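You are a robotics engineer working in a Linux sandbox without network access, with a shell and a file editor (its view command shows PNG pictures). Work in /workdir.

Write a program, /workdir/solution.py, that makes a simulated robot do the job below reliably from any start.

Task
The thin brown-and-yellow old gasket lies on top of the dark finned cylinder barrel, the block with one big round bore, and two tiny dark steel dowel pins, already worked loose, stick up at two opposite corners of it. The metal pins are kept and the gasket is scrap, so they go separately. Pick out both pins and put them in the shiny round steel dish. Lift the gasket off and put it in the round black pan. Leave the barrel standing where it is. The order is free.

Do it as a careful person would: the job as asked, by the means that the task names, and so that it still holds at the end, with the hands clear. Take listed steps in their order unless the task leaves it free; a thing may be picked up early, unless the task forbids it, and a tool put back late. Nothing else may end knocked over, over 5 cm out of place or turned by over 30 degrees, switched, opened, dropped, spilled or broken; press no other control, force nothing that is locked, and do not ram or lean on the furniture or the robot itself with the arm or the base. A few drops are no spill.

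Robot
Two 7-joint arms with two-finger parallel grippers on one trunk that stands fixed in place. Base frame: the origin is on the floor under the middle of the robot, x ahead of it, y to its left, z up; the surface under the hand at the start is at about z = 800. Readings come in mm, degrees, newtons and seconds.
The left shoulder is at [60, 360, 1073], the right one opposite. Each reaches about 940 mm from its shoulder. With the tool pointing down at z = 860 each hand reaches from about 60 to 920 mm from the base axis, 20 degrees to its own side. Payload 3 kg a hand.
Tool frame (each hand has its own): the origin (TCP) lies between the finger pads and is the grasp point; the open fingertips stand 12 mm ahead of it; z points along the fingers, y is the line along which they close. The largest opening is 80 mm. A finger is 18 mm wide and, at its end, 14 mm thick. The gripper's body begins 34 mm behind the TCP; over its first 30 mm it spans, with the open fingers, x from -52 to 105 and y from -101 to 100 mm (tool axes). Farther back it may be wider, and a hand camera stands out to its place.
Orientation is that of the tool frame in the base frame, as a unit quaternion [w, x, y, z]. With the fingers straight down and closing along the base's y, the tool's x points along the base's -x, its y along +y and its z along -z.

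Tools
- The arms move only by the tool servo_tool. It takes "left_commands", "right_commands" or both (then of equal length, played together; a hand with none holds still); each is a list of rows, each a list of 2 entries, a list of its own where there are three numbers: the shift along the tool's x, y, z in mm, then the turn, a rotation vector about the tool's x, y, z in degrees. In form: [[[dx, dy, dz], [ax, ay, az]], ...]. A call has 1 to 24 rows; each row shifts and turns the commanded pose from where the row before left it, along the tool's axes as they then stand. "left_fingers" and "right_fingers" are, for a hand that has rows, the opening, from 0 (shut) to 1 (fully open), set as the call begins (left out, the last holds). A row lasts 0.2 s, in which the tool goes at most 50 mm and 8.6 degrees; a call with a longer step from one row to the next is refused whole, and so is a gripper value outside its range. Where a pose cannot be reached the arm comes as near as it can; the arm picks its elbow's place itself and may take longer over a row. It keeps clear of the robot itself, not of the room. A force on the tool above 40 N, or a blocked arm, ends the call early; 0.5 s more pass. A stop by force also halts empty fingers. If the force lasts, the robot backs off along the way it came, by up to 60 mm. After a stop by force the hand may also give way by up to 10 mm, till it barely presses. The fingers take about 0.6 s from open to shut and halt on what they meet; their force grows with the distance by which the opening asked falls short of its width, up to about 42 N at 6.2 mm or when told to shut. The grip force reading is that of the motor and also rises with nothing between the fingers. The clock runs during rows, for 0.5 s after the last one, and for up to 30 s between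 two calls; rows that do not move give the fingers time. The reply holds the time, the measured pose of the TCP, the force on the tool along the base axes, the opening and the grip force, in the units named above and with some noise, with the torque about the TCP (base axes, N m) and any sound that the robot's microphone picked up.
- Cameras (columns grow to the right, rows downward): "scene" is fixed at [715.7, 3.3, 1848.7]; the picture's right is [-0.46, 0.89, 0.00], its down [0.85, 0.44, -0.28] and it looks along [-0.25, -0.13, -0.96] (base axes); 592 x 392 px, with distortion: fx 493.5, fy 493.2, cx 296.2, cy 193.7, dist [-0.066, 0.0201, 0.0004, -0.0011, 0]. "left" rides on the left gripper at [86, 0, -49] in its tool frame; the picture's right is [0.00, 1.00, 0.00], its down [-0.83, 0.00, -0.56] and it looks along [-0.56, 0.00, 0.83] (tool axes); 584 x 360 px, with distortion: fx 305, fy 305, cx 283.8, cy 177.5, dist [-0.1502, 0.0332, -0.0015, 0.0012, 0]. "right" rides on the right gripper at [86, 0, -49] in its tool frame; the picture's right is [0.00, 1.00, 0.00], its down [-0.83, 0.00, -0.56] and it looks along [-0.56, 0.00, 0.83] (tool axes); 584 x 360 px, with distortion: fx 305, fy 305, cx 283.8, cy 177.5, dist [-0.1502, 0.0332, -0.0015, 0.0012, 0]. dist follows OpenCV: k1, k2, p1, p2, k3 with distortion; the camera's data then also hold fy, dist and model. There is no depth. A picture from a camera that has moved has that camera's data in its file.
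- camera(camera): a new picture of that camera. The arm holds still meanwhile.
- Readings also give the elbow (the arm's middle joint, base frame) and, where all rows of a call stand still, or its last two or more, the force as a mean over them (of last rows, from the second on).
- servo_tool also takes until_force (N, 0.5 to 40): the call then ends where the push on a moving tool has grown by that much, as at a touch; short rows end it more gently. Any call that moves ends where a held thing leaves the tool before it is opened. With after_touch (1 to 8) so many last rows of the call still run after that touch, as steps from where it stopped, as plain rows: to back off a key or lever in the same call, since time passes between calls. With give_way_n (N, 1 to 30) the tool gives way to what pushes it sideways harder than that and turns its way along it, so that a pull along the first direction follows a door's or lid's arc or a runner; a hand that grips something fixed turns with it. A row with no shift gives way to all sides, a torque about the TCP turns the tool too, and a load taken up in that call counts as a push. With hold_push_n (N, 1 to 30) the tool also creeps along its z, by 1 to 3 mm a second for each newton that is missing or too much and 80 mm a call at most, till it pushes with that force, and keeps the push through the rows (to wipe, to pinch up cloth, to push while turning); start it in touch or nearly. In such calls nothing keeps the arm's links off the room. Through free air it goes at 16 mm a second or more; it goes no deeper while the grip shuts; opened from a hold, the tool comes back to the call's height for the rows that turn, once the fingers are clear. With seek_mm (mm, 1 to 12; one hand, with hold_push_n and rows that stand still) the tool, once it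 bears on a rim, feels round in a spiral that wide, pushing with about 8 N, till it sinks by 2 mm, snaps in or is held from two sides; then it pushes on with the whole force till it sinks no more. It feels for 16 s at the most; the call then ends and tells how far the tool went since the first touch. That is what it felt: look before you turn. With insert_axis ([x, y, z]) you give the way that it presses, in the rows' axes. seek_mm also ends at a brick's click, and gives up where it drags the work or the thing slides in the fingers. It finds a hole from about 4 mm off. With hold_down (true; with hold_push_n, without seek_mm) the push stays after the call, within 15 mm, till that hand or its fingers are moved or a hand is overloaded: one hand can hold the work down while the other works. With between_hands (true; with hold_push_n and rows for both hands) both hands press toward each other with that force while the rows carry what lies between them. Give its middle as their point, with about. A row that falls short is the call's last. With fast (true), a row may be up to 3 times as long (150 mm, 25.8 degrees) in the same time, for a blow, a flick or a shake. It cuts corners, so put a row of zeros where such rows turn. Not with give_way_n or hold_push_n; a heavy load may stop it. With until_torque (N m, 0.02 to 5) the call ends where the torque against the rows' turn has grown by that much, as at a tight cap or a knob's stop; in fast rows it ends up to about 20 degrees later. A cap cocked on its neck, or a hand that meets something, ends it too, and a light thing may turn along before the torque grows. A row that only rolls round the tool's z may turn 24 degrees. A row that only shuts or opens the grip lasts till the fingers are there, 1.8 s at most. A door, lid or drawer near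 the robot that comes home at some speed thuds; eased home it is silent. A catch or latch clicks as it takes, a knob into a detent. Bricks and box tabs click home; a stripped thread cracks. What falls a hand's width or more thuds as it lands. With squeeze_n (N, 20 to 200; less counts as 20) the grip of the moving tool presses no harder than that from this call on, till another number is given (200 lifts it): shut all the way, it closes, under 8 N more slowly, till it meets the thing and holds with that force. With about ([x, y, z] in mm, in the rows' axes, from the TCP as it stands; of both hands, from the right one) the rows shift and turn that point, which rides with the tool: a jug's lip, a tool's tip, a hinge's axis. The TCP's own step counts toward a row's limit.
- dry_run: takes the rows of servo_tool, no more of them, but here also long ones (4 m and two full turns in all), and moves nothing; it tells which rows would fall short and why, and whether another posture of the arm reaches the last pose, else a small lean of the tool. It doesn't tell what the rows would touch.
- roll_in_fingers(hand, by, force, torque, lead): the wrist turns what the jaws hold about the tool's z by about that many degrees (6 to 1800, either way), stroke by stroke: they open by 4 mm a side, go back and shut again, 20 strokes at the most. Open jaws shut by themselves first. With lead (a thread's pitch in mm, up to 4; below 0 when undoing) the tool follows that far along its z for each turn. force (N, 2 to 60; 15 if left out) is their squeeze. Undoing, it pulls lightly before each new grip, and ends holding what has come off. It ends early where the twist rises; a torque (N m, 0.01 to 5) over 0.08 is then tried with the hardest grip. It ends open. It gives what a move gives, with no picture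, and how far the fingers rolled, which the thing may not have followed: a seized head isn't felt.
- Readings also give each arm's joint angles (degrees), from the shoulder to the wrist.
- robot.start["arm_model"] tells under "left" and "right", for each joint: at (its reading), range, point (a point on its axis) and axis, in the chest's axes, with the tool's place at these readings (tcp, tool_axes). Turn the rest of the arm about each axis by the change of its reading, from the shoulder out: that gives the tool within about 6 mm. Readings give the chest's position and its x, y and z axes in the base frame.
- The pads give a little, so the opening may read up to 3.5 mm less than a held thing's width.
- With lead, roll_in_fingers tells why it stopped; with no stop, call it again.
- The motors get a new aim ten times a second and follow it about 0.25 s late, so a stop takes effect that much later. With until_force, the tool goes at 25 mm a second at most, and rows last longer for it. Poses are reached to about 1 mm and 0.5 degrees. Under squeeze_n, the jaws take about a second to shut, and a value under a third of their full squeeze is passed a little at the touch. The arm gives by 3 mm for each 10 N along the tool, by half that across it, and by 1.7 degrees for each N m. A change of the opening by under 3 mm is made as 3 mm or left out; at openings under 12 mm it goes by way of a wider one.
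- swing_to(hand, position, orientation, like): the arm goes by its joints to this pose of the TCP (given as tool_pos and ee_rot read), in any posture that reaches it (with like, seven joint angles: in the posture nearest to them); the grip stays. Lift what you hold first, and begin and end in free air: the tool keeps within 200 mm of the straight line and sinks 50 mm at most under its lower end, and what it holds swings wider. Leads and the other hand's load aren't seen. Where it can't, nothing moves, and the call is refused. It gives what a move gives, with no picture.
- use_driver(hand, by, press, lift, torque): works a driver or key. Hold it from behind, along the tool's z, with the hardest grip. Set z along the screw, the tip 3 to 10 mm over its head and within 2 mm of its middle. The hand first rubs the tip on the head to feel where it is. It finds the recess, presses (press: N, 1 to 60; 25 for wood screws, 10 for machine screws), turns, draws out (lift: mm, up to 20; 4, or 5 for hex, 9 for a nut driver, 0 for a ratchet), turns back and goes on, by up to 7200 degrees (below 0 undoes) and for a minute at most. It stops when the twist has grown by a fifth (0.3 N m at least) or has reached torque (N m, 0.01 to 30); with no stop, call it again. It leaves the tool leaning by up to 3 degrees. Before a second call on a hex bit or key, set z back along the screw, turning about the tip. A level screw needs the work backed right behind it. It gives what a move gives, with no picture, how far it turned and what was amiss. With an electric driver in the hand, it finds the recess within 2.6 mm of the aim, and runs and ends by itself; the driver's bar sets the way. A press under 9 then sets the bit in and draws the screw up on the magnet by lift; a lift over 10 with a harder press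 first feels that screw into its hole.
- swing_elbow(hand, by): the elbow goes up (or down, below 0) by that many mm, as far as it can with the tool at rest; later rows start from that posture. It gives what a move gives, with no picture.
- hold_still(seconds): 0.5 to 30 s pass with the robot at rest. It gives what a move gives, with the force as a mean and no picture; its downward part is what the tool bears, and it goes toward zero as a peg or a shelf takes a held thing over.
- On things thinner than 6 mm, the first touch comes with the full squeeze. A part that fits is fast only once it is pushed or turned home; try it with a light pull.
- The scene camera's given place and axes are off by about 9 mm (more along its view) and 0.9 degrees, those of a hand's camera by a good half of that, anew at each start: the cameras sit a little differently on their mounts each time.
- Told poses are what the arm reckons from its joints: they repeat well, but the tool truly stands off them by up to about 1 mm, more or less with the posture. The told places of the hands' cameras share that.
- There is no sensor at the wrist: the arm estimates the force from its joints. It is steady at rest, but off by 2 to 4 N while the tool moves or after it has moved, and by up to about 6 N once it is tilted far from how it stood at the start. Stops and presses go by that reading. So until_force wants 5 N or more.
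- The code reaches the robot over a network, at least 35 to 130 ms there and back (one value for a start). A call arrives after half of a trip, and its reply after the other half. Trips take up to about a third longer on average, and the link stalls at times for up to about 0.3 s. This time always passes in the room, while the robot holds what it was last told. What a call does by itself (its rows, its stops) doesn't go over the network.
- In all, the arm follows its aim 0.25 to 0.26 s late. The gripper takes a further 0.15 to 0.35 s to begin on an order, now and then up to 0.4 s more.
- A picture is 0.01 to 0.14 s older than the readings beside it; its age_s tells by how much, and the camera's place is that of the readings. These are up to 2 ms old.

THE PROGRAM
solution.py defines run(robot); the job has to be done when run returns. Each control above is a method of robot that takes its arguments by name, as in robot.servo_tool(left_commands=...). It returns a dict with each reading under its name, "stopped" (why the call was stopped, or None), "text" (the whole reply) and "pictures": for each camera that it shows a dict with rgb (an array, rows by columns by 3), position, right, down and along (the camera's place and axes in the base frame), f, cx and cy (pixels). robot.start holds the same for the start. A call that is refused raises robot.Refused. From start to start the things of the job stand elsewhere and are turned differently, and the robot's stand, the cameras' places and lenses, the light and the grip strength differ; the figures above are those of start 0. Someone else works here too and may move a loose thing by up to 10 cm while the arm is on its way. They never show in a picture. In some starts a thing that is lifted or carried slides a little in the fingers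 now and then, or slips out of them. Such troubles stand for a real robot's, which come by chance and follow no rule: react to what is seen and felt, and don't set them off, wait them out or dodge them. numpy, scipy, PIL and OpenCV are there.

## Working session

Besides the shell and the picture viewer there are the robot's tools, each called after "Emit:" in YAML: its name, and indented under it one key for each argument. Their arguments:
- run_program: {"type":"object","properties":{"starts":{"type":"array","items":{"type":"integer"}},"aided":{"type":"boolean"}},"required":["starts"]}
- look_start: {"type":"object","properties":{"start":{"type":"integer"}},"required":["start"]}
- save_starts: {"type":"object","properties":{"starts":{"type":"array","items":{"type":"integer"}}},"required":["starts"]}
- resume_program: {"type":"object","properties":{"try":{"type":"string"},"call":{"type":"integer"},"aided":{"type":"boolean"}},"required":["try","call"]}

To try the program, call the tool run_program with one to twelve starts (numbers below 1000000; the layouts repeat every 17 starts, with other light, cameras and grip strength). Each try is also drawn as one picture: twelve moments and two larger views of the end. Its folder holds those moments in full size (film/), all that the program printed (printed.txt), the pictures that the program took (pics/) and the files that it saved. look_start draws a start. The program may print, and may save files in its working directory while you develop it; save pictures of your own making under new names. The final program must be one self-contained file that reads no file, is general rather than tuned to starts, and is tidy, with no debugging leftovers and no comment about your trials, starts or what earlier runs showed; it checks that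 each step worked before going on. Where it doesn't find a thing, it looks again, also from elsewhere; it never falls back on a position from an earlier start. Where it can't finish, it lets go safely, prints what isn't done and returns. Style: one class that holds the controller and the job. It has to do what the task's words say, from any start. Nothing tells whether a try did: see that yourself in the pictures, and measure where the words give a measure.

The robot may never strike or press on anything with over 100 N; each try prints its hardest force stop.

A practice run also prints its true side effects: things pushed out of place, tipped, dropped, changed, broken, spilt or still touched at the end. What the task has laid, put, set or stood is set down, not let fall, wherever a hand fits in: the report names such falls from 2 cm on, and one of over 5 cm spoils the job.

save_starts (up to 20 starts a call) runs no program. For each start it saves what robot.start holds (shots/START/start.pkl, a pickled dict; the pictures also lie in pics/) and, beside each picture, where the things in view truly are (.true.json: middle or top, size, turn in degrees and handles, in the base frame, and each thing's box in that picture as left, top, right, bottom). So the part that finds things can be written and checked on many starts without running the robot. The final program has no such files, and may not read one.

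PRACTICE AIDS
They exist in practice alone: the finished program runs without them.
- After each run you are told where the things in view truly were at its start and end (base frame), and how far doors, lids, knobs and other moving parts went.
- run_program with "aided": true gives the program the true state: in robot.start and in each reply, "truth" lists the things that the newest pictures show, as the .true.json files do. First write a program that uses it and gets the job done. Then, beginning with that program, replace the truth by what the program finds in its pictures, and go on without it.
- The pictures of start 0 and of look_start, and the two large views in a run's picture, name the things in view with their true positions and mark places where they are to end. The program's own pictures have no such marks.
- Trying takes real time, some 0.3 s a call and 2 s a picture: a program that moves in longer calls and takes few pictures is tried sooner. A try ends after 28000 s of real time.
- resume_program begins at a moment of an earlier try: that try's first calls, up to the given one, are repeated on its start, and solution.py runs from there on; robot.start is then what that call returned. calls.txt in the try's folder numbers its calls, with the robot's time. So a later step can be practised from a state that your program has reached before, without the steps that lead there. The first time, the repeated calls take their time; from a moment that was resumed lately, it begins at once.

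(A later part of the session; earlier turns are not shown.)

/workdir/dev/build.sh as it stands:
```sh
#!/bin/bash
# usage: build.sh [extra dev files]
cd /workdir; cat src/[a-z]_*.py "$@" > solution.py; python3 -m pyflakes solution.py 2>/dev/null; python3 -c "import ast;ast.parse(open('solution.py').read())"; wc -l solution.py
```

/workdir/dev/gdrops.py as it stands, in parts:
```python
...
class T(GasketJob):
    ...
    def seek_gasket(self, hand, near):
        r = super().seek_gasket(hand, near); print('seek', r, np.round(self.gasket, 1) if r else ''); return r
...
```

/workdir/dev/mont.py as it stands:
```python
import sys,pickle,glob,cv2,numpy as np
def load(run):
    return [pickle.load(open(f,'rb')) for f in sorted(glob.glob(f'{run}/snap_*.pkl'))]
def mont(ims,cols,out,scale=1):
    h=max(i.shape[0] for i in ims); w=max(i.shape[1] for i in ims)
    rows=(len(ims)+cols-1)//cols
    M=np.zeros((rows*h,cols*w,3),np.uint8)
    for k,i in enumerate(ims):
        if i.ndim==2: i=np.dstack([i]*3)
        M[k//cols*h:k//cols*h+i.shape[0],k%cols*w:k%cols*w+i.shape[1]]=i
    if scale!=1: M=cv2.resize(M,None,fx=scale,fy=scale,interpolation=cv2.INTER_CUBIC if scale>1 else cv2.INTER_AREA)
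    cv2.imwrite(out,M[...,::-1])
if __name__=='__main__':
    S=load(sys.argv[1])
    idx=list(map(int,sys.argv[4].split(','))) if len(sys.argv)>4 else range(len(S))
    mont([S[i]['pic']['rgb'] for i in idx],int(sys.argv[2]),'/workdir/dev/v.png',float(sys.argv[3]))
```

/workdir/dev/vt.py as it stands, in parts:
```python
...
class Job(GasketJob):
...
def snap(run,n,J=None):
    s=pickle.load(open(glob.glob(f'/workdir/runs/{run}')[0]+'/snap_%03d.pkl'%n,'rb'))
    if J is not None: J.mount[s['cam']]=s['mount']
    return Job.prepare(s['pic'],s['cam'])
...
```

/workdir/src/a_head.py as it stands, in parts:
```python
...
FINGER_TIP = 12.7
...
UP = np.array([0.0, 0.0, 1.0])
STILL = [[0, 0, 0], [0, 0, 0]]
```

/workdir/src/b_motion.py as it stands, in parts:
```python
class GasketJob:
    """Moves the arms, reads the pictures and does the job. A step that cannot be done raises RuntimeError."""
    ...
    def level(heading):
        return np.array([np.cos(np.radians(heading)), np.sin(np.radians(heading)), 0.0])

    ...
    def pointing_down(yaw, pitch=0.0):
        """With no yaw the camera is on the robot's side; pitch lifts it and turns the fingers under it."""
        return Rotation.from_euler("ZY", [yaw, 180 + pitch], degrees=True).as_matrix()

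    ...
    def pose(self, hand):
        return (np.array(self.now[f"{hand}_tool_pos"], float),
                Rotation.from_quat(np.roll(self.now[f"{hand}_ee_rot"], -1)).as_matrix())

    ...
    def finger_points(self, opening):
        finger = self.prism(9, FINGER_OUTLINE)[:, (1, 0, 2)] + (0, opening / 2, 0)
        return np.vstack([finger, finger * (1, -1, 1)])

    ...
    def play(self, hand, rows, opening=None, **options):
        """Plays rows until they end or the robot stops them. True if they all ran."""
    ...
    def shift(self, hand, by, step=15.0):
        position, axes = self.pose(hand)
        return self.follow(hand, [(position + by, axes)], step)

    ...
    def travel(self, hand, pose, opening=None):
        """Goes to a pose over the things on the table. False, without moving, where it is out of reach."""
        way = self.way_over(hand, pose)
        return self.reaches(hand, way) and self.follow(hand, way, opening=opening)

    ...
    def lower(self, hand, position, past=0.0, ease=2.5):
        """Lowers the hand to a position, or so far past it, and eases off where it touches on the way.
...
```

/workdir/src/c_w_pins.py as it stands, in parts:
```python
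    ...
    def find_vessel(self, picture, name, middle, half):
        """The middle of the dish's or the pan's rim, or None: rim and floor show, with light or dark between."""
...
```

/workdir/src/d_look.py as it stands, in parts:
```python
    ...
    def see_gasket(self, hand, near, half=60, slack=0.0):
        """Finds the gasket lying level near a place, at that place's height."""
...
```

```bash
cd /workdir; for s in 64 56 60; do echo == $s; awk '/seek_gasket/{f=1} f' runs/030_start$s/log.txt | sed 's/||.*//; s/(the readings are.*//' | cut -c1-200 | grep "push\|> drag\|find_outline\|table_edge (\|> lower\|< lower\|vessel" | sed 's/^ *//' | head -75; done
```

```text
== 64
find_outline pic [402.5, 215.4, 1009.3] 801.20 160 -> ([325.5, 182.4, 801.2, 14.0],0.92) cpu0.1
find_outline pic [325.5, 182.4, 801.2, 14.0] 801.20 60 -> ([325.5, 182.4, 801.2, 14.0],0.88) cpu0.1
find_table_edge (pic,pic,pic) [245.2, 60.0, 800.0] 100 -> ((180.00,-270.25),0.97) cpu0.1
> drag_gasket left -96.66 80
> lower left [325.5, 182.4, 813.9] 7
< lower (True,-0.40)
push t276.9 p[325.4, 178.9, 813.7] F[-0.3, -0.4, 0.4] T[-0.1, 0.06, 0.03] stopped in row 7 (left hand): the force on the tool passed its limit at 40 N 
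find_outline pic [320.9, 142.7, 801.2] 801.20 100.00 -> ([324.9, 180.7, 801.2, 14.0],0.90) cpu0.1
> drag_gasket left -96.36 80
> lower left [336.7, 196.8, 813.9] 7
< lower (True,-0.40)
push t292.0 p[335.4, 187.9, 813.2] F[0.0, 1.7, 0.5] T[-0.38, 0.03, -0.06] stopped in row 8 (left hand): the force on the tool passed its limit at 40 N 
find_outline pic [320.4, 140.9, 801.2] 801.20 100.00 -> ([324.4, 175.9, 801.2, 14.0],0.91) cpu0.2
> drag_gasket left -96.43 77.73
> lower left [336.3, 192.0, 813.9] 7
< lower (True,-0.40)
push t307.0 p[335.8, 184.3, 813.5] F[-0.4, 1.7, -0.1] T[-0.2, 0.07, 0.21] stopped in row 8 (left hand): the force on the tool passed its limit at 40 N 
find_outline pic [320.1, 137.3, 801.2] 801.20 98.87 -> ([324.1, 173.3, 801.2, 14.0],0.89) cpu0.2
> drag_gasket left -96.39 75.09
> lower left [335.9, 189.4, 813.9] 7
< lower (True,-0.30)
push t323.6 p[332.4, 153.0, 813.5] F[-0.9, 0.0, 2.1] T[-0.13, 0.05, -0.05] stopped in row 15 (left hand): the force on the tool passed its limit at 40 N 
find_outline pic [319.9, 136.0, 801.2] 801.20 97.54 -> ([320.9, 154.0, 801.2, 16.0],0.90) cpu0.2
> drag_gasket left -95.25 55.95
> lower left [317.5, 173.7, 813.9] 7
< lower (True,-0.30)
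push t339.4 p[316.4, 167.5, 813.9] F[-2.8, -0.9, -1.1] T[0.1, -0.2, -0.05] stopped in row 8 (left hand): the force on the tool passed its limit at 40 N 
find_outline pic [318.3, 126.1, 801.2] 801.20 87.97 -> ([318.3, 150.1, 801.2, 16.0],0.90) cpu0.1
> drag_gasket left -92.83 51.92
> lower left [314.1, 169.7, 813.9] 7
< lower (True,-0.70)
push t357.1 p[314.3, 165.0, 813.4] F[-0.4, 2.1, 1.8] T[-0.2, -0.11, -0.2] stopped in row 8 (left hand): the force on the tool passed its limit at 40 N 
find_outline pic [317.1, 124.2, 801.2] 801.20 85.96 -> ([319.1, 149.2, 801.2, 16.0],0.91) cpu0.2
> drag_gasket left -93.69 51.03
> lower left [315.1, 168.8, 813.9] 7
< lower (True,-0.60)
push t374.3 p[314.1, 155.3, 813.5] F[0.8, 0.0, 0.2] T[-0.01, 0.07, 0.03] stopped in row 11 (left hand): the force on the tool passed its limit at 40 N 
find_outline pic [317.4, 123.7, 801.2] 801.20 85.52 -> ([319.4, 139.7, 801.2, 16.0],0.91) cpu0.2
> drag_gasket left -95.02 41.62
> lower left [316.0, 159.4, 813.9] 7
< lower (True,-0.30)
push t390.7 p[316.2, 158.6, 813.6] F[1.0, 0.6, 0.2] T[-0.46, 0.19, -0.12] stopped in row 6 (left hand): the force on the tool passed its limit at 40 N 
find_outline pic [317.6, 119.0, 801.2] 801.20 80.81 -> ([318.6, 140.0, 801.2, 16.0],0.91) cpu0.2
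> drag_gasket left -93.87 41.83
> lower left [320.0, 160.0, 813.9] 7
< lower (True,-0.30)
push t408.4 p[319.2, 151.2, 813.5] F[0.0, 1.3, 0.7] T[-0.21, 0.15, -0.11] stopped in row 10 (left hand): the force on the tool passed its limit at 40 N 
find_outline pic [317.2, 119.1, 801.2] 801.20 80.91 -> ([318.2, 136.1, 801.2, 16.0],0.92) cpu0.2
> drag_gasket left -93.64 37.94
> lower left [319.5, 156.1, 813.9] 7
< lower (True,-0.50)
push t425.9 p[318.9, 147.6, 813.6] F[0.7, 1.0, 1.2] T[-0.14, 0.08, -0.03] stopped in row 10 (left hand): the force on the tool passed its limit at 40 N 
find_outline pic [317.0, 117.2, 801.2] 801.20 78.97 -> ([318.0, 131.2, 801.2, 18.0],0.91) cpu0.2
> drag_gasket left -93.67 33.40
> lower left [319.3, 151.2, 813.9] 7
< lower (True,-0.00)
push t442.6 p[319.3, 149.8, 813.3] F[0.1, 0.2, 0.4] T[-0.21, -0.03, -0.07] stopped in row 7 (left hand): the force on the tool passed its limit at 40 N 
find_outline pic [316.9, 114.5, 801.2] 801.20 76.70 -> ([317.9, 130.5, 801.2, 16.0],0.92) cpu0.2
> drag_gasket left -93.79 32.34
> lower left [319.2, 150.5, 813.9] 7
< lower (True,-0.50)
push t460.6 p[318.5, 137.4, 813.6] F[1.1, 1.1, -0.3] T[-0.08, 0.2, -0.06] stopped in row 14 (left hand): the force on the tool passed its limit at 40 N 
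find_outline pic [316.9, 114.4, 801.2] 801.20 76.17 -> ([317.9, 121.4, 801.2, 18.0],0.90) cpu0.2
> drag_gasket left -94.86 23.62
> lower left [319.5, 141.3, 813.9] 7
< lower (True,-0.30)
push t478.4 p[318.5, 131.6, 813.4] F[-0.1, 1.8, 0.2] T[-0.28, -0.06, -0.11] stopped in row 12 (left hand): the force on the tool passed its limit at 40 N 
find_outline pic [316.8, 109.6, 801.2] 801.20 71.81 -> ([317.8, 114.6, 801.2, 18.0],0.90) cpu0.2
> drag_gasket left -96.80 16.89
> lower left [320.2, 134.5, 813.9] 7
< lower (True,-0.30)
push t497.6 p[318.4, 118.5, 813.3] F[1.3, 6.2, 11.5] T[-0.24, 0.2, -0.08] None 
find_outline pic [316.8, 106.3, 801.2] 801.20 68.44 -> ([318.8, 103.3, 801.2, 18.0],0.91) cpu0.2
== 56
find_outline pic [440.6, 200.9, 1009.1] 801.20 160 -> ([358.6, 180.9, 801.2, 42.0],0.93) cpu0.2
find_outline pic [358.6, 180.9, 801.2, 42.0] 801.20 60 -> ([359.6, 180.9, 801.2, 42.0],0.91) cpu0.1
find_table_edge (pic,pic,pic) [262.3, 60.0, 800.0] 100 -> ((180.00,-271.30),0.97) cpu0.1
> drag_gasket left -115.03 80
> lower left [368.1, 199.0, 813.9] 7
< lower (True,-0.30)
push t266.7 p[347.7, 154.9, 813.9] F[0.7, 1.0, 0.6] T[0.0, 0.32, 0.02] stopped in row 18 (left hand): the force on the tool passed its limit at 40 N 
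find_outline pic [342.7, 144.7, 801.2] 801.20 100.00 -> ([348.7, 153.7, 801.2, 44.0],0.91) cpu0.1
> drag_gasket left -116.11 67.45
> lower left [357.5, 171.6, 813.9] 7
< lower (True,-0.20)
push t287.6 p[333.8, 124.6, 813.8] F[-0.7, 1.4, 1.8] T[-0.04, 0.09, 0.01] stopped in row 21 (left hand): the force on the tool passed its limit at 40 N 
find_outline pic [333.8, 123.4, 801.2] 801.20 93.73 -> ([338.8, 124.4, 801.2, 46.0],0.90) cpu0.1
> drag_gasket left -121.80 37.19
> lower left [349.4, 141.4, 813.9] 7
< lower (True,-0.30)
push t306.1 p[344.6, 132.9, 813.8] F[-0.6, 2.8, 1.5] T[-0.35, -0.04, -0.08] stopped in row 11 (left hand): the force on the tool passed its limit at 40 N 
find_outline pic [329.0, 108.6, 801.2] 801.20 78.59 -> ([337.0, 120.6, 801.2, 46.0],0.92) cpu0.2
> drag_gasket left -122.63 33.01
> lower left [347.8, 137.4, 813.9] 7
< lower (True,-0.20)
push t324.2 p[345.7, 134.8, 813.9] F[-0.8, 1.0, 4.6] T[-0.02, -0.14, -0.04] stopped in row 8 (left hand): the force on the tool passed its limit at 40 N 
find_outline pic [328.1, 106.7, 801.2] 801.20 76.51 -> ([336.1, 118.7, 801.2, 46.0],0.90) cpu0.2
> drag_gasket left -123.12 30.93
> lower left [347.1, 135.4, 813.9] 7
< lower (True,-0.10)
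push t345.6 p[331.6, 110.8, 813.7] F[0.0, 3.3, 10.3] T[0.03, -0.04, 0.03] None 
find_outline pic [327.7, 105.7, 801.2] 801.20 75.46 -> ([325.7, 99.7, 801.2, 46.0],0.92) cpu0.2
> drag_gasket left 180.00 29.84
> lower left [345.7, 99.7, 813.9] 7
< lower (True,-0.00)
push t363.8 p[317.0, 99.4, 813.8] F[3.2, 1.8, 9.9] T[-0.03, 0.1, -0.08] None 
find_outline pic [310.8, 99.7, 801.2] 801.20 74.92 -> ([303.8, 98.7, 801.2, 46.0],0.85) cpu0.1
> drag_gasket left 180.00 7.92
> lower left [323.8, 98.7, 813.9] 7
< lower (True,0.10)
push t377.1 p[317.4, 97.8, 813.9] F[2.4, -0.3, 7.2] T[-0.11, 0.18, 0.2] None 
find_outline pic [299.8, 98.7, 801.2] 801.20 63.96 -> ([296.8, 98.7, 801.2, 46.0],0.84) cpu0.1
find_outline pic [296.8, 98.7, 801.2, 46.0] 801.20 60 -> ([314.8, 93.7, 801.2, 42.0],0.85) cpu0.2
> drag_gasket left 180.00 18.95
> lower left [334.8, 93.7, 813.9] 7
< lower (True,-0.20)
push t428.6 p[316.2, 93.1, 813.5] F[1.5, 0.7, 7.1] T[-0.48, 0.14, -0.03] None 
find_outline pic [305.3, 93.7, 801.2] 801.20 69.48 -> ([302.3, 21.7, 801.2, 40.0],0.72) cpu0.2
> drag_gasket left 180.00 6.54
> lower left [322.3, 21.7, 813.9] 7
< lower (True,-0.20)
push t442.0 p[317.0, 21.5, 813.5] F[3.3, 1.0, 9.4] T[-0.21, 0.07, -0.06] None 
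find_outline pic [299.1, 21.7, 801.2] 801.20 63.27 -> ([299.1, 18.7, 801.2, 40.0],0.90) cpu0.2
> drag_gasket left 180.00 3.27
> lower left [319.1, 18.7, 813.9] 7
< lower (True,-0.00)
push t454.8 p[317.6, 18.1, 813.5] F[1.0, 1.4, 9.3] T[-0.02, -0.18, -0.03] None 
find_outline pic [297.4, 18.7, 801.2] 801.20 61.64 -> ([297.4, 18.7, 801.2, 40.0],0.89) cpu0.2
> vessel_stays left pan
find_vessel pic pan [464.0, 412.0, 853.0] 110 -> [464.0, 412.0, 853.0] cpu0.0
find_vessel pic pan [464.0, 412.0, 853.0] 110 -> [464.0, 412.0, 853.0] cpu0.0
< vessel_stays True
> see_vessel left pan
find_vessel pic pan [464.0, 412.0, 853.0] 150 -> [464.0, 412.0, 853.0] cpu0.0
< see_vessel True
find_outline pic [464.0, 412.0, 805.0] 805.00 45 -> ([466.0, 397.0, 805.0, 96.0],0.87) cpu0.2
== 60
find_outline pic [526.9, 193.8, 1010.0] 801.20 160 -> ([450.9, 99.8, 801.2, 36.0],0.88) cpu0.2
find_outline pic [450.9, 99.8, 801.2, 36.0] 801.20 60 -> ([451.9, 99.8, 801.2, 36.0],0.90) cpu0.2
find_table_edge (pic,pic,pic) [308.4, 60.0, 800.0] 143.45 -> ((179.00,-371.36),0.91) cpu0.2
> drag_gasket left -158.15 34.53
> lower left [470.5, 107.2, 813.9] 7
< lower (True,-0.20)
push t282.7 p[440.1, 95.1, 813.7] F[2.5, 3.2, 7.4] T[-0.1, 0.47, 0.03] None 
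find_outline pic [435.9, 93.4, 801.2] 801.20 77.27 -> ([428.9, 89.4, 801.2, 36.0],0.90) cpu0.1
> drag_gasket left 179.00 31.58
> lower left [448.9, 89.0, 813.9] 7
< lower (True,-0.20)
push t299.6 p[419.8, 88.8, 813.6] F[4.4, 0.8, 11.8] T[-0.04, 0.24, -0.18] None 
find_outline pic [413.1, 89.6, 801.2] 801.20 75.79 -> ([405.1, 88.6, 801.2, 36.0],0.84) cpu0.1
> drag_gasket left 179.00 7.81
> lower left [425.1, 88.3, 813.9] 7
< lower (True,-0.30)
push t313.3 p[419.7, 87.7, 813.6] F[3.6, 0.0, 6.9] T[-0.22, 0.17, -0.01] None 
find_outline pic [401.2, 88.7, 801.2] 801.20 63.91 -> ([400.2, 87.7, 801.2, 36.0],0.87) cpu0.1
> vessel_stays left pan
find_vessel pic pan [546.0, 304.0, 853.0] 110 -> [546.0, 304.0, 853.0] cpu0.0
find_vessel pic pan [546.0, 304.0, 853.0] 110 -> [546.0, 304.0, 853.0] cpu0.0
< vessel_stays True
> see_vessel left pan
find_vessel pic pan [546.0, 304.0, 853.0] 150 -> [546.0, 304.0, 853.0] cpu0.0
< see_vessel True
find_outline pic [546.0, 304.0, 805.0] 805.00 45 -> ([543.0, 288.0, 805.0, 78.0],0.85) cpu0.2
```

```bash
cd /workdir; grep -n " 26[0-9]\.[0-9] s" runs/030_start64/calls.txt | head; grep "calibrate\|see_vessel\|find_vessel" runs/030_start64/log.txt | tail -8 | cut -c1-200
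cat > dev/e15.py <<'E'

def run(robot):
    J = GasketJob(robot); h = 'left'
    J.barrel = np.array([529.5, 48.2, 889.1, 0.5]); J.vessels = {'dish': np.array([492., -384, 841]), 'pan': np.array([385., 369, 853])}
    J.mount['left'] = np.array(MOUNT)
    print(J.seek_gasket(h, np.array([330, 180, 800.])), J.gasket)
    k = 0
    for mode, amount, step in [(m, a, s) for m, a in (('push', 9), ('push', 4), ('push', 16), ('pos', 1.0), ('pos', 2.5), ('pos', 5)) for s in (2.5, 2.5, 6, 6)]:
        heading = -90 if J.gasket[1] > 160 else 90
        way = 48 * J.level(heading); axes = J.pointing_down(-90)
        position = J.gasket[:3] + FINGER_TIP * UP - 20 * J.level(heading)
        J.travel(h, (position + 25 * UP, axes), 40.0); J.lower(h, position, 7, ease=0)
        n = int(48 / step); rows = [[(way @ axes / n).tolist(), [0, 0, 0]]] * n
        p0 = J.pose(h)[0]
        if mode == 'push': J.play(h, [STILL] * 4 + rows, hold_push_n=amount)
        else: J.play(h, [[[0, 0, amount / 3], [0, 0, 0]]] * 3 + rows)
        st = (J.now['stopped'] or '')[:18]; F = J.now[h + '_contact_force']; p1 = J.pose(h)[0]
        J.shift(h, 40 * UP); g = J.gasket.copy(); J.see_gasket(h, g[:3] + way / 2, 80)
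        print(mode, amount, step, heading, 'hand', np.round(p1 - p0, 1), 'gasket', np.round(J.gasket - g)[[0, 1, 3]], F, st)
E
```

```text
208:208 260.5 s servo_tool
209:209 260.6 s camera
210:210 260.8 s dry_run
211:211 264.2 s servo_tool
212:212 265.0 s servo_tool
213:213 265.1 s camera
214:214 265.5 s dry_run
215:215 265.6 s dry_run
      < see_vessel True
  > see_vessel left pan
    find_vessel pic pan [392.0, 320.0, 853.0] 150 -> [392.0, 320.0, 853.0] cpu0.0
  < see_vessel True
    calibrate  -> ([530.0, 51.6, 888.8, 0.3],0.94) mount [0.1, 4.1, 2.2, 0.3, 0.0, 0.1]
    > see_vessel left pan
      find_vessel pic pan [392.0, 320.0, 853.0] 150 -> [396.0, 320.0, 853.0] cpu0.0
    < see_vessel True
```

```bash
cd /workdir; ls runs/030_start64/film; cat > /tmp/a.py <<'E'
exec(open('/workdir/dev/vt.py').read())
import re
J=Job(); log=open('/workdir/runs/030_start64/log.txt').read()
t=0
for line in log[log.find('> seek_gasket'):].split('\n'):
    m=re.search(r'\| t([\d.]+)',line)
    if m: t=m.group(1); last=line
    m=re.search(r'picture left -> pic #(\d+)',line)
    if m:
        p=snap('030_start64',int(m.group(1)),J); print(m.group(1),t,J.find_vessel(p,'pan',(390,340),100), last[last.find('q['):])
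E
python3 /tmp/a.py; awk '/> seek_gasket/{f=1} f' runs/030_start64/log.txt | grep "follow\|swing" | sed 's/^ *//' | cut -c1-200 | head -24
```

```text
00_0s.png
01_27s.png
02_56s.png
03_79s.png
04_106s.png
05_134s.png
06_173s.png
07_219s.png
08_275s.png
09_341s.png
10_431s.png
11_508s.png
31 248.2 [394. 318. 853.] q[28, -23, -4, 149, -5, 68, -8]
32 252.1 None q[30, -32, 9, 173, 7, 38, 32]
33 256.0 None q[36, -33, 14, 160, 36, 55, 76]
34 259.7 None q[48, -40, 24, 164, 19, 55, 56]
35 264.2 None q[54, -47, -3, 170, -2, 56, -25]
36 281.0 None q[34, -29, 12, 170, 9, 39, 38]
37 296.1 None q[32, -29, 14, 169, 11, 39, 37]
38 311.2 None q[31, -28, 16, 169, 12, 38, 36]
39 327.7 None q[31, -28, 17, 169, 12, 39, 36]
40 344.9 None q[30, -26, 18, 168, 13, 37, 37]
41 362.0 None q[30, -26, 19, 168, 13, 37, 37]
42 379.3 None q[30, -25, 19, 167, 14, 37, 36]
43 395.7 None q[29, -25, 21, 167, 14, 37, 36]
44 413.4 None q[28, -25, 22, 167, 15, 37, 36]
45 430.9 None q[28, -25, 22, 167, 16, 37, 36]
46 447.5 None q[26, -25, 24, 166, 16, 37, 36]
47 465.5 None q[27, -24, 24, 166, 16, 37, 36]
48 483.4 None q[26, -24, 25, 166, 16, 37, 37]
49 503.4 None q[27, -23, 25, 165, 16, 37, 37]
follow left ([379.3, 231.7, 1013.7],z[-0.21, 0.15, -0.97]) -> True | t248.2 p[378.9, 231.1, 1013.7] F[1.4, 0.5, -0.3] w79.7  q[28, -23, -4, 149, -5, 68, -8]
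follow left ([292.2, 182.4, 927.7],z[0.0, 0.0, -1.0]) -> True | t252.1 p[292.0, 182.6, 927.7] F[2.1, 1.8, 1.0] w79.7  q[30, -32, 9, 173, 7, 38, 32]
follow left ([243.9, 58.4, 1015.6],z[-0.24, -0.29, -0.93]) -> True | t256.0 p[243.7, 58.4, 1015.4] F[-0.2, -0.6, -0.3] w79.7  q[36, -33, 14, 160, 36, 55, 76]
follow left ([162.6, 60.0, 999.1],z[0.0, 0.0, -1.0]) -> True | t259.7 p[163.2, 59.7, 998.9] F[1.4, 0.2, -0.5] w79.7  q[48, -40, 24, 164, 19, 55, 56]
follow left ([230.9, 141.4, 999.1],z[0.0, -0.0, -1.0]) -> True | t264.2 p[230.5, 141.2, 999.5] F[-0.4, -0.3, 0.5] w79.7  q[54, -47, -3, 170, -2, 56, -25]
follow left ([325.5, 182.4, 838.9],z[0.0, 0.0, -1.0]) -> True | t271.8 p[325.0, 182.5, 838.2] F[1.0, 0.3, 1.3] w39.7  q[15, -5, 20, 170, 6, 15, 82]
follow left ([325.5, 182.4, 818.9],z[-0.0, 0.0, -1.0]) 5.00 -> True | t273.2 p[326.3, 182.1, 820.1] F[0.2, 1.1, 1.6] w39.7  q[13, 0, 20, 169, 0, 10, 86]
follow left ([325.5, 182.4, 806.9],z[-0.0, 0.0, -1.0]) 1.50 -> False | t275.0 p[325.9, 181.6, 813.5] F[-0.7, -0.1, 0.6] w39.7 he force on the tool changed by q[13, 1, 19, 169, -4, 9, 90]
follow left ([325.4, 178.9, 853.7],z[-0.0, 0.0, -1.0]) 15.00 -> True | t278.1 p[325.5, 178.9, 852.8] F[1.5, 0.6, -1.7] w39.7  q[16, -9, 20, 170, 9, 19, 81]
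follow left ([283.2, 142.7, 934.1],z[0.0, 0.0, -1.0]) -> True | t281.0 p[283.2, 142.5, 934.8] F[0.2, 1.5, -0.8] w79.7  q[34, -29, 12, 170, 9, 39, 38]
follow left ([336.7, 196.8, 838.9],z[0.0, 0.0, -1.0]) -> True | t286.7 p[336.7, 195.8, 838.3] F[0.8, 0.1, 1.1] w39.7  q[11, -5, 21, 169, 6, 15, 79]
follow left ([336.7, 196.8, 818.9],z[-0.01, 0.0, -1.0]) 5.00 -> True | t288.1 p[336.6, 197.0, 818.8] F[0.6, 0.3, 0.9] w39.7  q[9, 0, 21, 169, 0, 10, 84]
follow left ([336.7, 196.8, 806.9],z[-0.01, 0.0, -1.0]) 1.50 -> False | t289.8 p[336.7, 197.2, 813.5] F[-1.7, 0.5, 1.5] w39.7 he force on the tool changed by q[9, 1, 20, 169, -4, 9, 86]
follow left ([335.4, 187.9, 853.2],z[-0.0, 0.0, -1.0]) 15.00 -> True | t293.2 p[335.5, 187.9, 853.1] F[-0.4, 0.7, -0.1] w39.7  q[13, -8, 21, 169, 9, 19, 78]
follow left ([282.7, 140.9, 934.1],z[0.0, 0.0, -1.0]) -> True | t296.1 p[283.3, 140.7, 934.4] F[0.5, 2.1, -1.6] w79.7  q[32, -29, 14, 169, 11, 39, 37]
follow left ([336.3, 192.0, 838.9],z[0.0, 0.0, -1.0]) -> True | t301.7 p[336.2, 191.2, 839.0] F[-0.4, 2.0, 0.2] w38.9  q[10, -5, 23, 169, 8, 15, 78]
follow left ([336.3, 192.0, 818.9],z[-0.0, -0.0, -1.0]) 5.00 -> True | t303.3 p[336.1, 192.9, 818.7] F[-0.1, 0.0, 0.6] w38.9  q[8, 0, 23, 169, 1, 10, 83]
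follow left ([336.3, 192.0, 806.9],z[-0.0, -0.0, -1.0]) 1.50 -> False | t305.0 p[335.9, 192.4, 813.5] F[-0.3, 0.9, 0.6] w38.9 he force on the tool changed by q[8, 1, 22, 169, -2, 9, 85]
follow left ([335.8, 184.3, 853.5],z[-0.0, -0.0, -1.0]) 15.00 -> True | t308.2 p[335.2, 184.4, 853.8] F[0.2, 0.0, -3.2] w38.9  q[12, -8, 23, 169, 11, 19, 77]
follow left ([282.7, 137.3, 933.6],z[0.0, 0.0, -1.0]) -> True | t311.2 p[282.7, 137.5, 932.8] F[1.4, 2.8, -0.4] w79.4  q[31, -28, 16, 169, 12, 38, 36]
follow left ([335.9, 189.4, 838.9],z[0.0, 0.0, -1.0]) -> True | t316.7 p[335.9, 189.2, 839.2] F[-2.7, 0.2, -0.2] w39.4  q[8, -5, 25, 169, 8, 15, 79]
follow left ([335.9, 189.4, 818.9],z[-0.0, 0.0, -1.0]) 5.00 -> True | t318.4 p[335.5, 188.8, 818.4] F[-0.4, 1.3, 0.7] w39.4  q[6, 0, 25, 168, 0, 10, 84]
follow left ([335.9, 189.4, 806.9],z[-0.0, 0.0, -1.0]) 1.50 -> False | t320.0 p[336.5, 189.5, 813.6] F[-1.4, 0.9, 4.3] w39.4 he force on the tool changed by q[6, 2, 24, 168, -3, 9, 87]
follow left ([332.4, 153.0, 853.5],z[-0.0, 0.0, -1.0]) 15.00 -> True | t324.8 p[332.6, 152.9, 853.1] F[-1.0, 1.6, -2.6] w39.4  q[12, -6, 27, 166, 8, 19, 84]
```

```bash
cd /workdir; cat > /tmp/a.py <<'E'
exec(open('/workdir/dev/vt.py').read())
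from PIL import Image
ims=[np.array(Image.open('/workdir/runs/030_start64/film/'+f).convert('RGB')) for f in ('07_219s.png','08_275s.png','09_341s.png','10_431s.png')]
print(ims[0].shape)
mont(ims,2,'v.png',1.3)
E
python3 /tmp/a.py
```

```text
(400, 640, 3)
```

View /workdir/v.png

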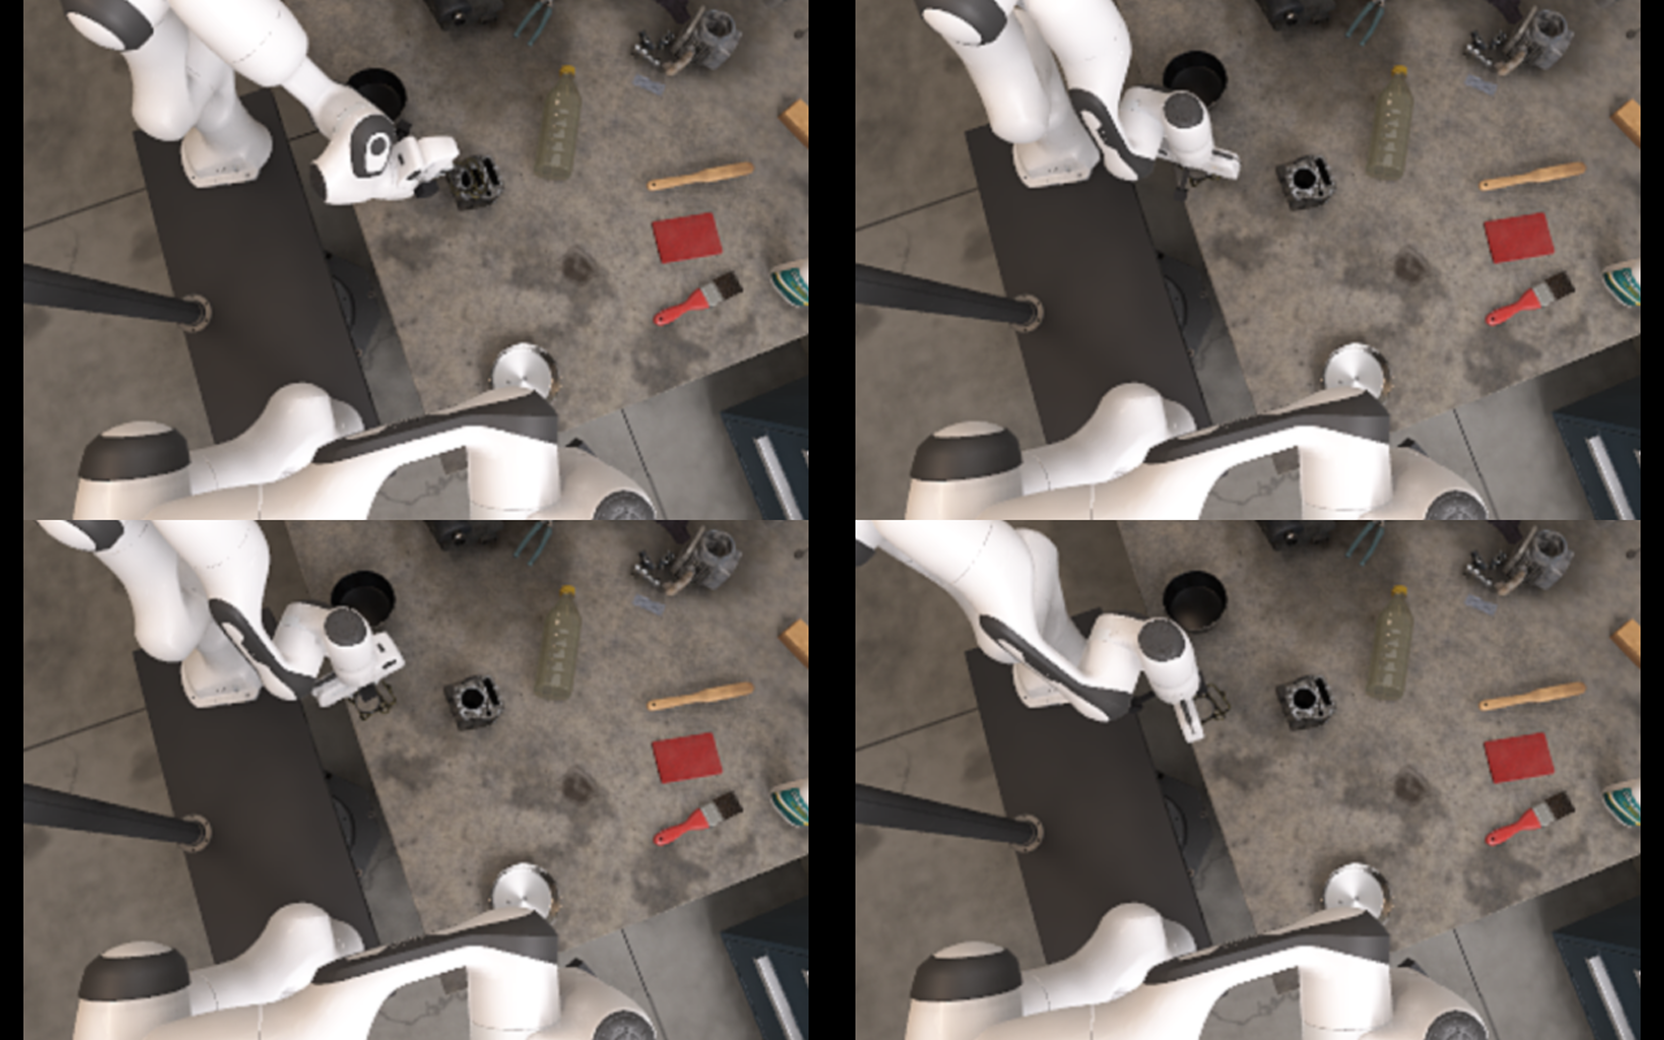

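```bash
cd /workdir; sed -i 's/np.array(MOUNT)/np.array([0.1, 4.1, 2.2, 0.3, 0.0, 0.1])/' dev/e15.py; dev/build.sh dev/e15.py
```

```text
1132 solution.py
```

Emit:
resume_program:
  try: "030_start64"
  call: 213

```text
start 64: the program ran to its end; ended at 672 s after 248 calls; force stops 24, the hardest at 40 N; side effects: none; picture: runs/031_start64/film.png
truly, at the start (base frame, mm): dowel pin middle [545.0, 20.0, 896.0], turned -90.0 degrees; steel parts dish middle [492.0, -384.0, 821.0], turned -131.0 degrees; dowel pin middle [515.0, 80.0, 896.0], turned -90.0 degrees; old head gasket middle [545.0, 44.0, 889.0], turned -90.0 degrees; drain pan middle [395.0, 318.0, 826.0], turned -150.0 degrees; cylinder barrel middle [540.0, 48.0, 844.0], turned -90.0 degrees; petrol bottle middle [782.0, 129.0, 843.0], turned 149.0 degrees
truly, at the end (base frame, mm): dowel pin middle [462.0, -379.0, 821.0], turned -138.0 degrees; steel parts dish middle [492.0, -384.0, 821.0], turned -131.0 degrees; dowel pin middle [495.0, -384.0, 821.0], turned -138.0 degrees; old head gasket middle [349.0, 156.0, 801.0], turned -79.0 degrees; drain pan middle [385.0, 369.0, 826.0], turned -149.0 degrees; cylinder barrel middle [540.0, 48.0, 844.0], turned -90.0 degrees
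True [325.  182.  801.2  14. ]
push 9 2.5 -90 hand [0.9 0.  0. ] gasket [-1.  0.  0.] [1.2, 3.4, 8.3] stopped in row 6 (
push 9 2.5 -90 hand [  0.1 -47.3  -0.4] gasket [  3. -40.   2.] [-1.3, 4.0, 7.5] 
push 9 6 90 hand [ 0.5 46.3  0. ] gasket [ 2. 39. -4.] [0.0, -4.2, 9.9] 
push 9 6 -90 hand [ 0.3 -4.7 -0.1] gasket [-1. -2.  0.] [0.8, 0.9, 12.2] stopped in row 7 (
push 4 2.5 -90 hand [ 0.7 -8.7  0.2] gasket [ 0. -4.  0.] [-1.0, 1.6, 1.7] stopped in row 9 (
push 4 2.5 -90 hand [ -0.2 -14.3  -0.1] gasket [-1. -3.  0.] [0.3, 1.8, 0.6] stopped in row 11 
push 4 6 -90 hand [ -0.4 -13.1   0.1] gasket [ 0. -3.  0.] [0.6, 0.8, 0.3] stopped in row 8 (
push 4 6 -90 hand [-0.3 -9.9  0. ] gasket [ 0. -1.  0.] [-0.6, 1.4, 0.6] stopped in row 8 (
push 16 2.5 -90 hand [ 0.1 -1.3  0. ] gasket [ 0. -2.  0.] [-0.4, 0.4, 0.4] stopped in row 7 (
push 16 2.5 -90 hand [ 0.2 -2.7  0. ] gasket [ 1. -3.  0.] [1.6, 0.8, 0.3] stopped in row 7 (
push 16 6 -90 hand [ 0.2 -0.4 -0.1] gasket [0. 0. 0.] [-2.6, 0.1, 3.1] stopped in row 6 (
push 16 6 -90 hand [ 0.4 -1.6  0.3] gasket [-1. -1.  0.] [-1.2, 0.7, -0.1] stopped in row 6 (
pos 1.0 2.5 -90 hand [  0.2 -38.4  -0.1] gasket [  2. -12.   2.] [-1.1, 1.0, 0.7] stopped in row 20 
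pos 1.0 2.5 90 hand [-0.1 47.4  0. ] gasket [ 2. 31. -4.] [1.2, -2.0, 5.0] 
pos 1.0 6 -90 hand [ 0.7 -5.2 -0.1] gasket [ 0. -1.  0.] [-0.6, 0.5, 0.0] stopped in row 6 (
pos 1.0 6 -90 hand [ 0.1 -7.1  0.1] gasket [ 0. -2.  0.] [0.3, 1.8, -0.9] stopped in row 6 (
pos 2.5 2.5 -90 hand [-0.7 -3.8  0. ] gasket [-1. -1.  0.] [-1.3, 1.1, -1.3] stopped in row 6 (
pos 2.5 2.5 -90 hand [ 0.1 -4.6 -0.1] gasket [ 1. -2.  0.] [-0.3, 1.6, 0.2] stopped in row 7 (
pos 2.5 6 -90 hand [ 0.2 -8.9  0.7] gasket [ 0. -4.  0.] [-0.6, 3.2, -1.2] stopped in row 6 (
pos 2.5 6 -90 hand [ -0.1 -15.2   0.2] gasket [ 0. -6.  0.] [0.6, 1.7, 2.8] stopped in row 8 (
pos 5 2.5 -90 hand [ 0.7 -2.4  0.1] gasket [ 0. -1.  0.] [-0.6, 0.6, 0.8] stopped in row 6 (
pos 5 2.5 -90 hand [ 0.7 -0.7  0. ] gasket [ 1. -1.  2.] [-0.1, 0.2, 3.0] stopped in row 5 (
pos 5 6 -90 hand [ 0.7 -1.7  0.1] gasket [ 0. -1. -2.] [-0.7, -0.3, 1.2] stopped in row 5 (
pos 5 6 -90 hand [ 0.7 -3.   0.3] gasket [ 0. -2.  2.] [-0.3, 1.9, 0.9] stopped in row 6 (
```

```bash
cd /workdir; cat > dev/e15.py <<'E'

def run(robot):
    J = GasketJob(robot); h = 'left'
    J.barrel = np.array([529.5, 48.2, 889.1, 0.5]); J.vessels = {'dish': np.array([492., -384, 841]), 'pan': np.array([385., 369, 853])}
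    J.mount['left'] = np.array([0.1, 4.1, 2.2, 0.3, 0.0, 0.1])
    print(J.seek_gasket(h, np.array([330, 180, 800.])), J.gasket)
    for yaw, pitch, off in ((0, 0, 0), (0, -15, 0), (-30, -25, 0), (0, 0, 20), (60, 0, 0), (0, 0, None)):
      for heading in (-90, 0, 90, 180):
        way = 30 * J.level(heading); axes = J.pointing_down(yaw, pitch)
        position = J.gasket[:3] - (off or 0) * J.level(yaw) + (0 if off is not None else np.array([0, -150, 0]))
        position = position - axes @ (-np.sign(pitch) * 8, 0, FINGER_TIP); position[2] = 801.2 - np.min(J.finger_points(0) @ axes[2])
        J.travel(h, (position + 25 * UP, axes), 40.0); r = J.lower(h, position, 7, ease=0)
        n = 10; rows = [[(way @ axes / n).tolist(), [0, 0, 0]]] * n
        p0 = J.pose(h)[0]
        J.play(h, [[[0, 0, 0], [0, 0, 0]]] * 0 + [[(-0.7 * axes[2]).tolist(), [0, 0, 0]]] * 3 + rows)
        st = (J.now['stopped'] or '')[:18]; F = J.now[h + '_contact_force']; p1 = J.pose(h)[0]; q = J.now[h + '_joint angles']
        J.shift(h, 40 * UP); g = J.gasket.copy()
        if off is not None: J.see_gasket(h, g[:3] + way / 2, 80)
        print(yaw, pitch, off, heading, round(r[1], 1), 'hand', np.round(p1 - p0), 'gasket', np.round(J.gasket - g)[[0, 1, 3]], F, st, int(q[3]), int(q[5]))
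E
dev/build.sh dev/e15.py
```

```text
1132 solution.py
```

Emit:
resume_program:
  try: "030_start64"
  call: 213

```text
start 64: the program ran to its end; ended at 619 s after 243 calls; force stops 10, the hardest at 44 N; side effects: none; picture: runs/032_start64/film.png
truly, at the start (base frame, mm): dowel pin middle [545.0, 20.0, 896.0], turned -90.0 degrees; steel parts dish middle [492.0, -384.0, 821.0], turned -131.0 degrees; dowel pin middle [515.0, 80.0, 896.0], turned -90.0 degrees; old head gasket middle [545.0, 44.0, 889.0], turned -90.0 degrees; drain pan middle [395.0, 318.0, 826.0], turned -150.0 degrees; cylinder barrel middle [540.0, 48.0, 844.0], turned -90.0 degrees; petrol bottle middle [782.0, 129.0, 843.0], turned 149.0 degrees
truly, at the end (base frame, mm): dowel pin middle [462.0, -379.0, 821.0], turned -138.0 degrees; steel parts dish middle [492.0, -384.0, 821.0], turned -131.0 degrees; dowel pin middle [495.0, -384.0, 821.0], turned -138.0 degrees; old head gasket middle [274.0, 121.0, 801.0], turned -81.0 degrees; drain pan middle [385.0, 369.0, 826.0], turned -149.0 degrees; cylinder barrel middle [540.0, 48.0, 844.0], turned -90.0 degrees
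True [325.  183.  801.2  14. ]
0 0 0 -90 0.5 hand [  0. -30.  -1.] gasket [  1. -19.   0.] [-0.3, 5.4, 6.5]  166 9
0 0 0 0 -0.6 hand [7. 0. 0.] gasket [5. 1. 0.] [0.2, 0.5, 0.7] stopped in row 7 ( 166 10
0 0 0 90 -0.5 hand [ 0. 30. -0.] gasket [ 1. 16. -2.] [0.1, -3.6, 4.3]  169 9
0 0 0 180 -0.1 hand [-28.  -1.  -0.] gasket [-18.  -1.   0.] [2.9, 1.2, 7.3]  172 7
0 -15 0 -90 -0.5 hand [ 0. -4. -0.] gasket [ 1. -4.  0.] [1.1, 0.4, 0.6] stopped in row 7 ( 173 -10
0 -15 0 0 -0.6 hand [ 0.  0. -0.] gasket [0. 0. 0.] [-1.9, -0.5, 5.9] stopped in row 6 ( 173 -10
0 -15 0 90 -0.6 hand [0. 2. 0.] gasket [0. 2. 0.] [-2.6, -0.4, 6.7] stopped in row 6 ( 173 -11
0 -15 0 180 -0.4 hand [-29.  -0.  -0.] gasket [-25.   0.   2.] [2.1, 0.6, 4.5]  174 -13
-30 -25 0 -90 -1.2 hand [ -6. -28.  -1.] gasket [ -4. -25.  -2.] [0.5, 8.2, 14.1]  158 0
-30 -25 0 0 -3.0 hand [-0. -0. -1.] gasket [0. 0. 0.] [-2.2, 0.6, 6.3] stopped in row 5 ( 170 9
-30 -25 0 90 -3.2 hand [-15.  26.   4.] gasket [-4.  8.  2.] [0.3, 0.2, -0.4]  173 11
-30 -25 0 180 -4.0 hand [-25. -14.   9.] gasket [ 0. -1.  0.] [-0.4, 1.1, 0.0]  170 16
0 0 20 -90 -0.4 hand [  0. -29.   0.] gasket [  1. -29.   0.] [0.3, 4.8, 6.8]  164 39
0 0 20 0 -0.3 hand [19.  0.  0.] gasket [17. -1.  0.] [0.0, 1.2, 0.2] stopped in row 12  162 38
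0 0 20 90 -0.2 hand [ 0. 30. -0.] gasket [ 1. 16. -4.] [-0.1, -3.5, 8.2]  165 35
0 0 20 180 -0.1 hand [-31.   0.  -2.] gasket [-24.  -1.   0.] [0.9, 0.2, 0.8]  167 32
60 0 0 -90 -0.1 hand [  0. -30.   0.] gasket [  0. -23.   0.] [0.8, 4.2, 7.3]  160 47
60 0 0 0 -0.0 hand [13.  1.  0.] gasket [4. 0. 0.] [-0.8, -0.5, 0.7] stopped in row 9 ( 160 46
60 0 0 90 -0.0 hand [-0.  9. -0.] gasket [1. 3. 0.] [-1.3, 0.3, -1.3] stopped in row 8 ( 162 45
60 0 0 180 -0.3 hand [-29.  -0.  -0.] gasket [-24.   0.   0.] [4.0, 1.6, 6.4]  164 42
0 0 None -90 -7.0 hand [  0. -30.  -3.] gasket [0. 0. 0.] [0.2, 2.6, -0.3]  139 37
0 0 None 0 -7.3 hand [ 4. -1. -2.] gasket [0. 0. 0.] [-5.8, 2.2, 3.2] stopped in row 11  143 35
0 0 None 90 -6.7 hand [-1. 30. -2.] gasket [0. 0. 0.] [0.6, 0.6, 0.2]  148 30
0 0 None 180 -6.6 hand [-30.   1.  -2.] gasket [0. 0. 0.] [0.0, 0.5, 0.6]  146 30
```

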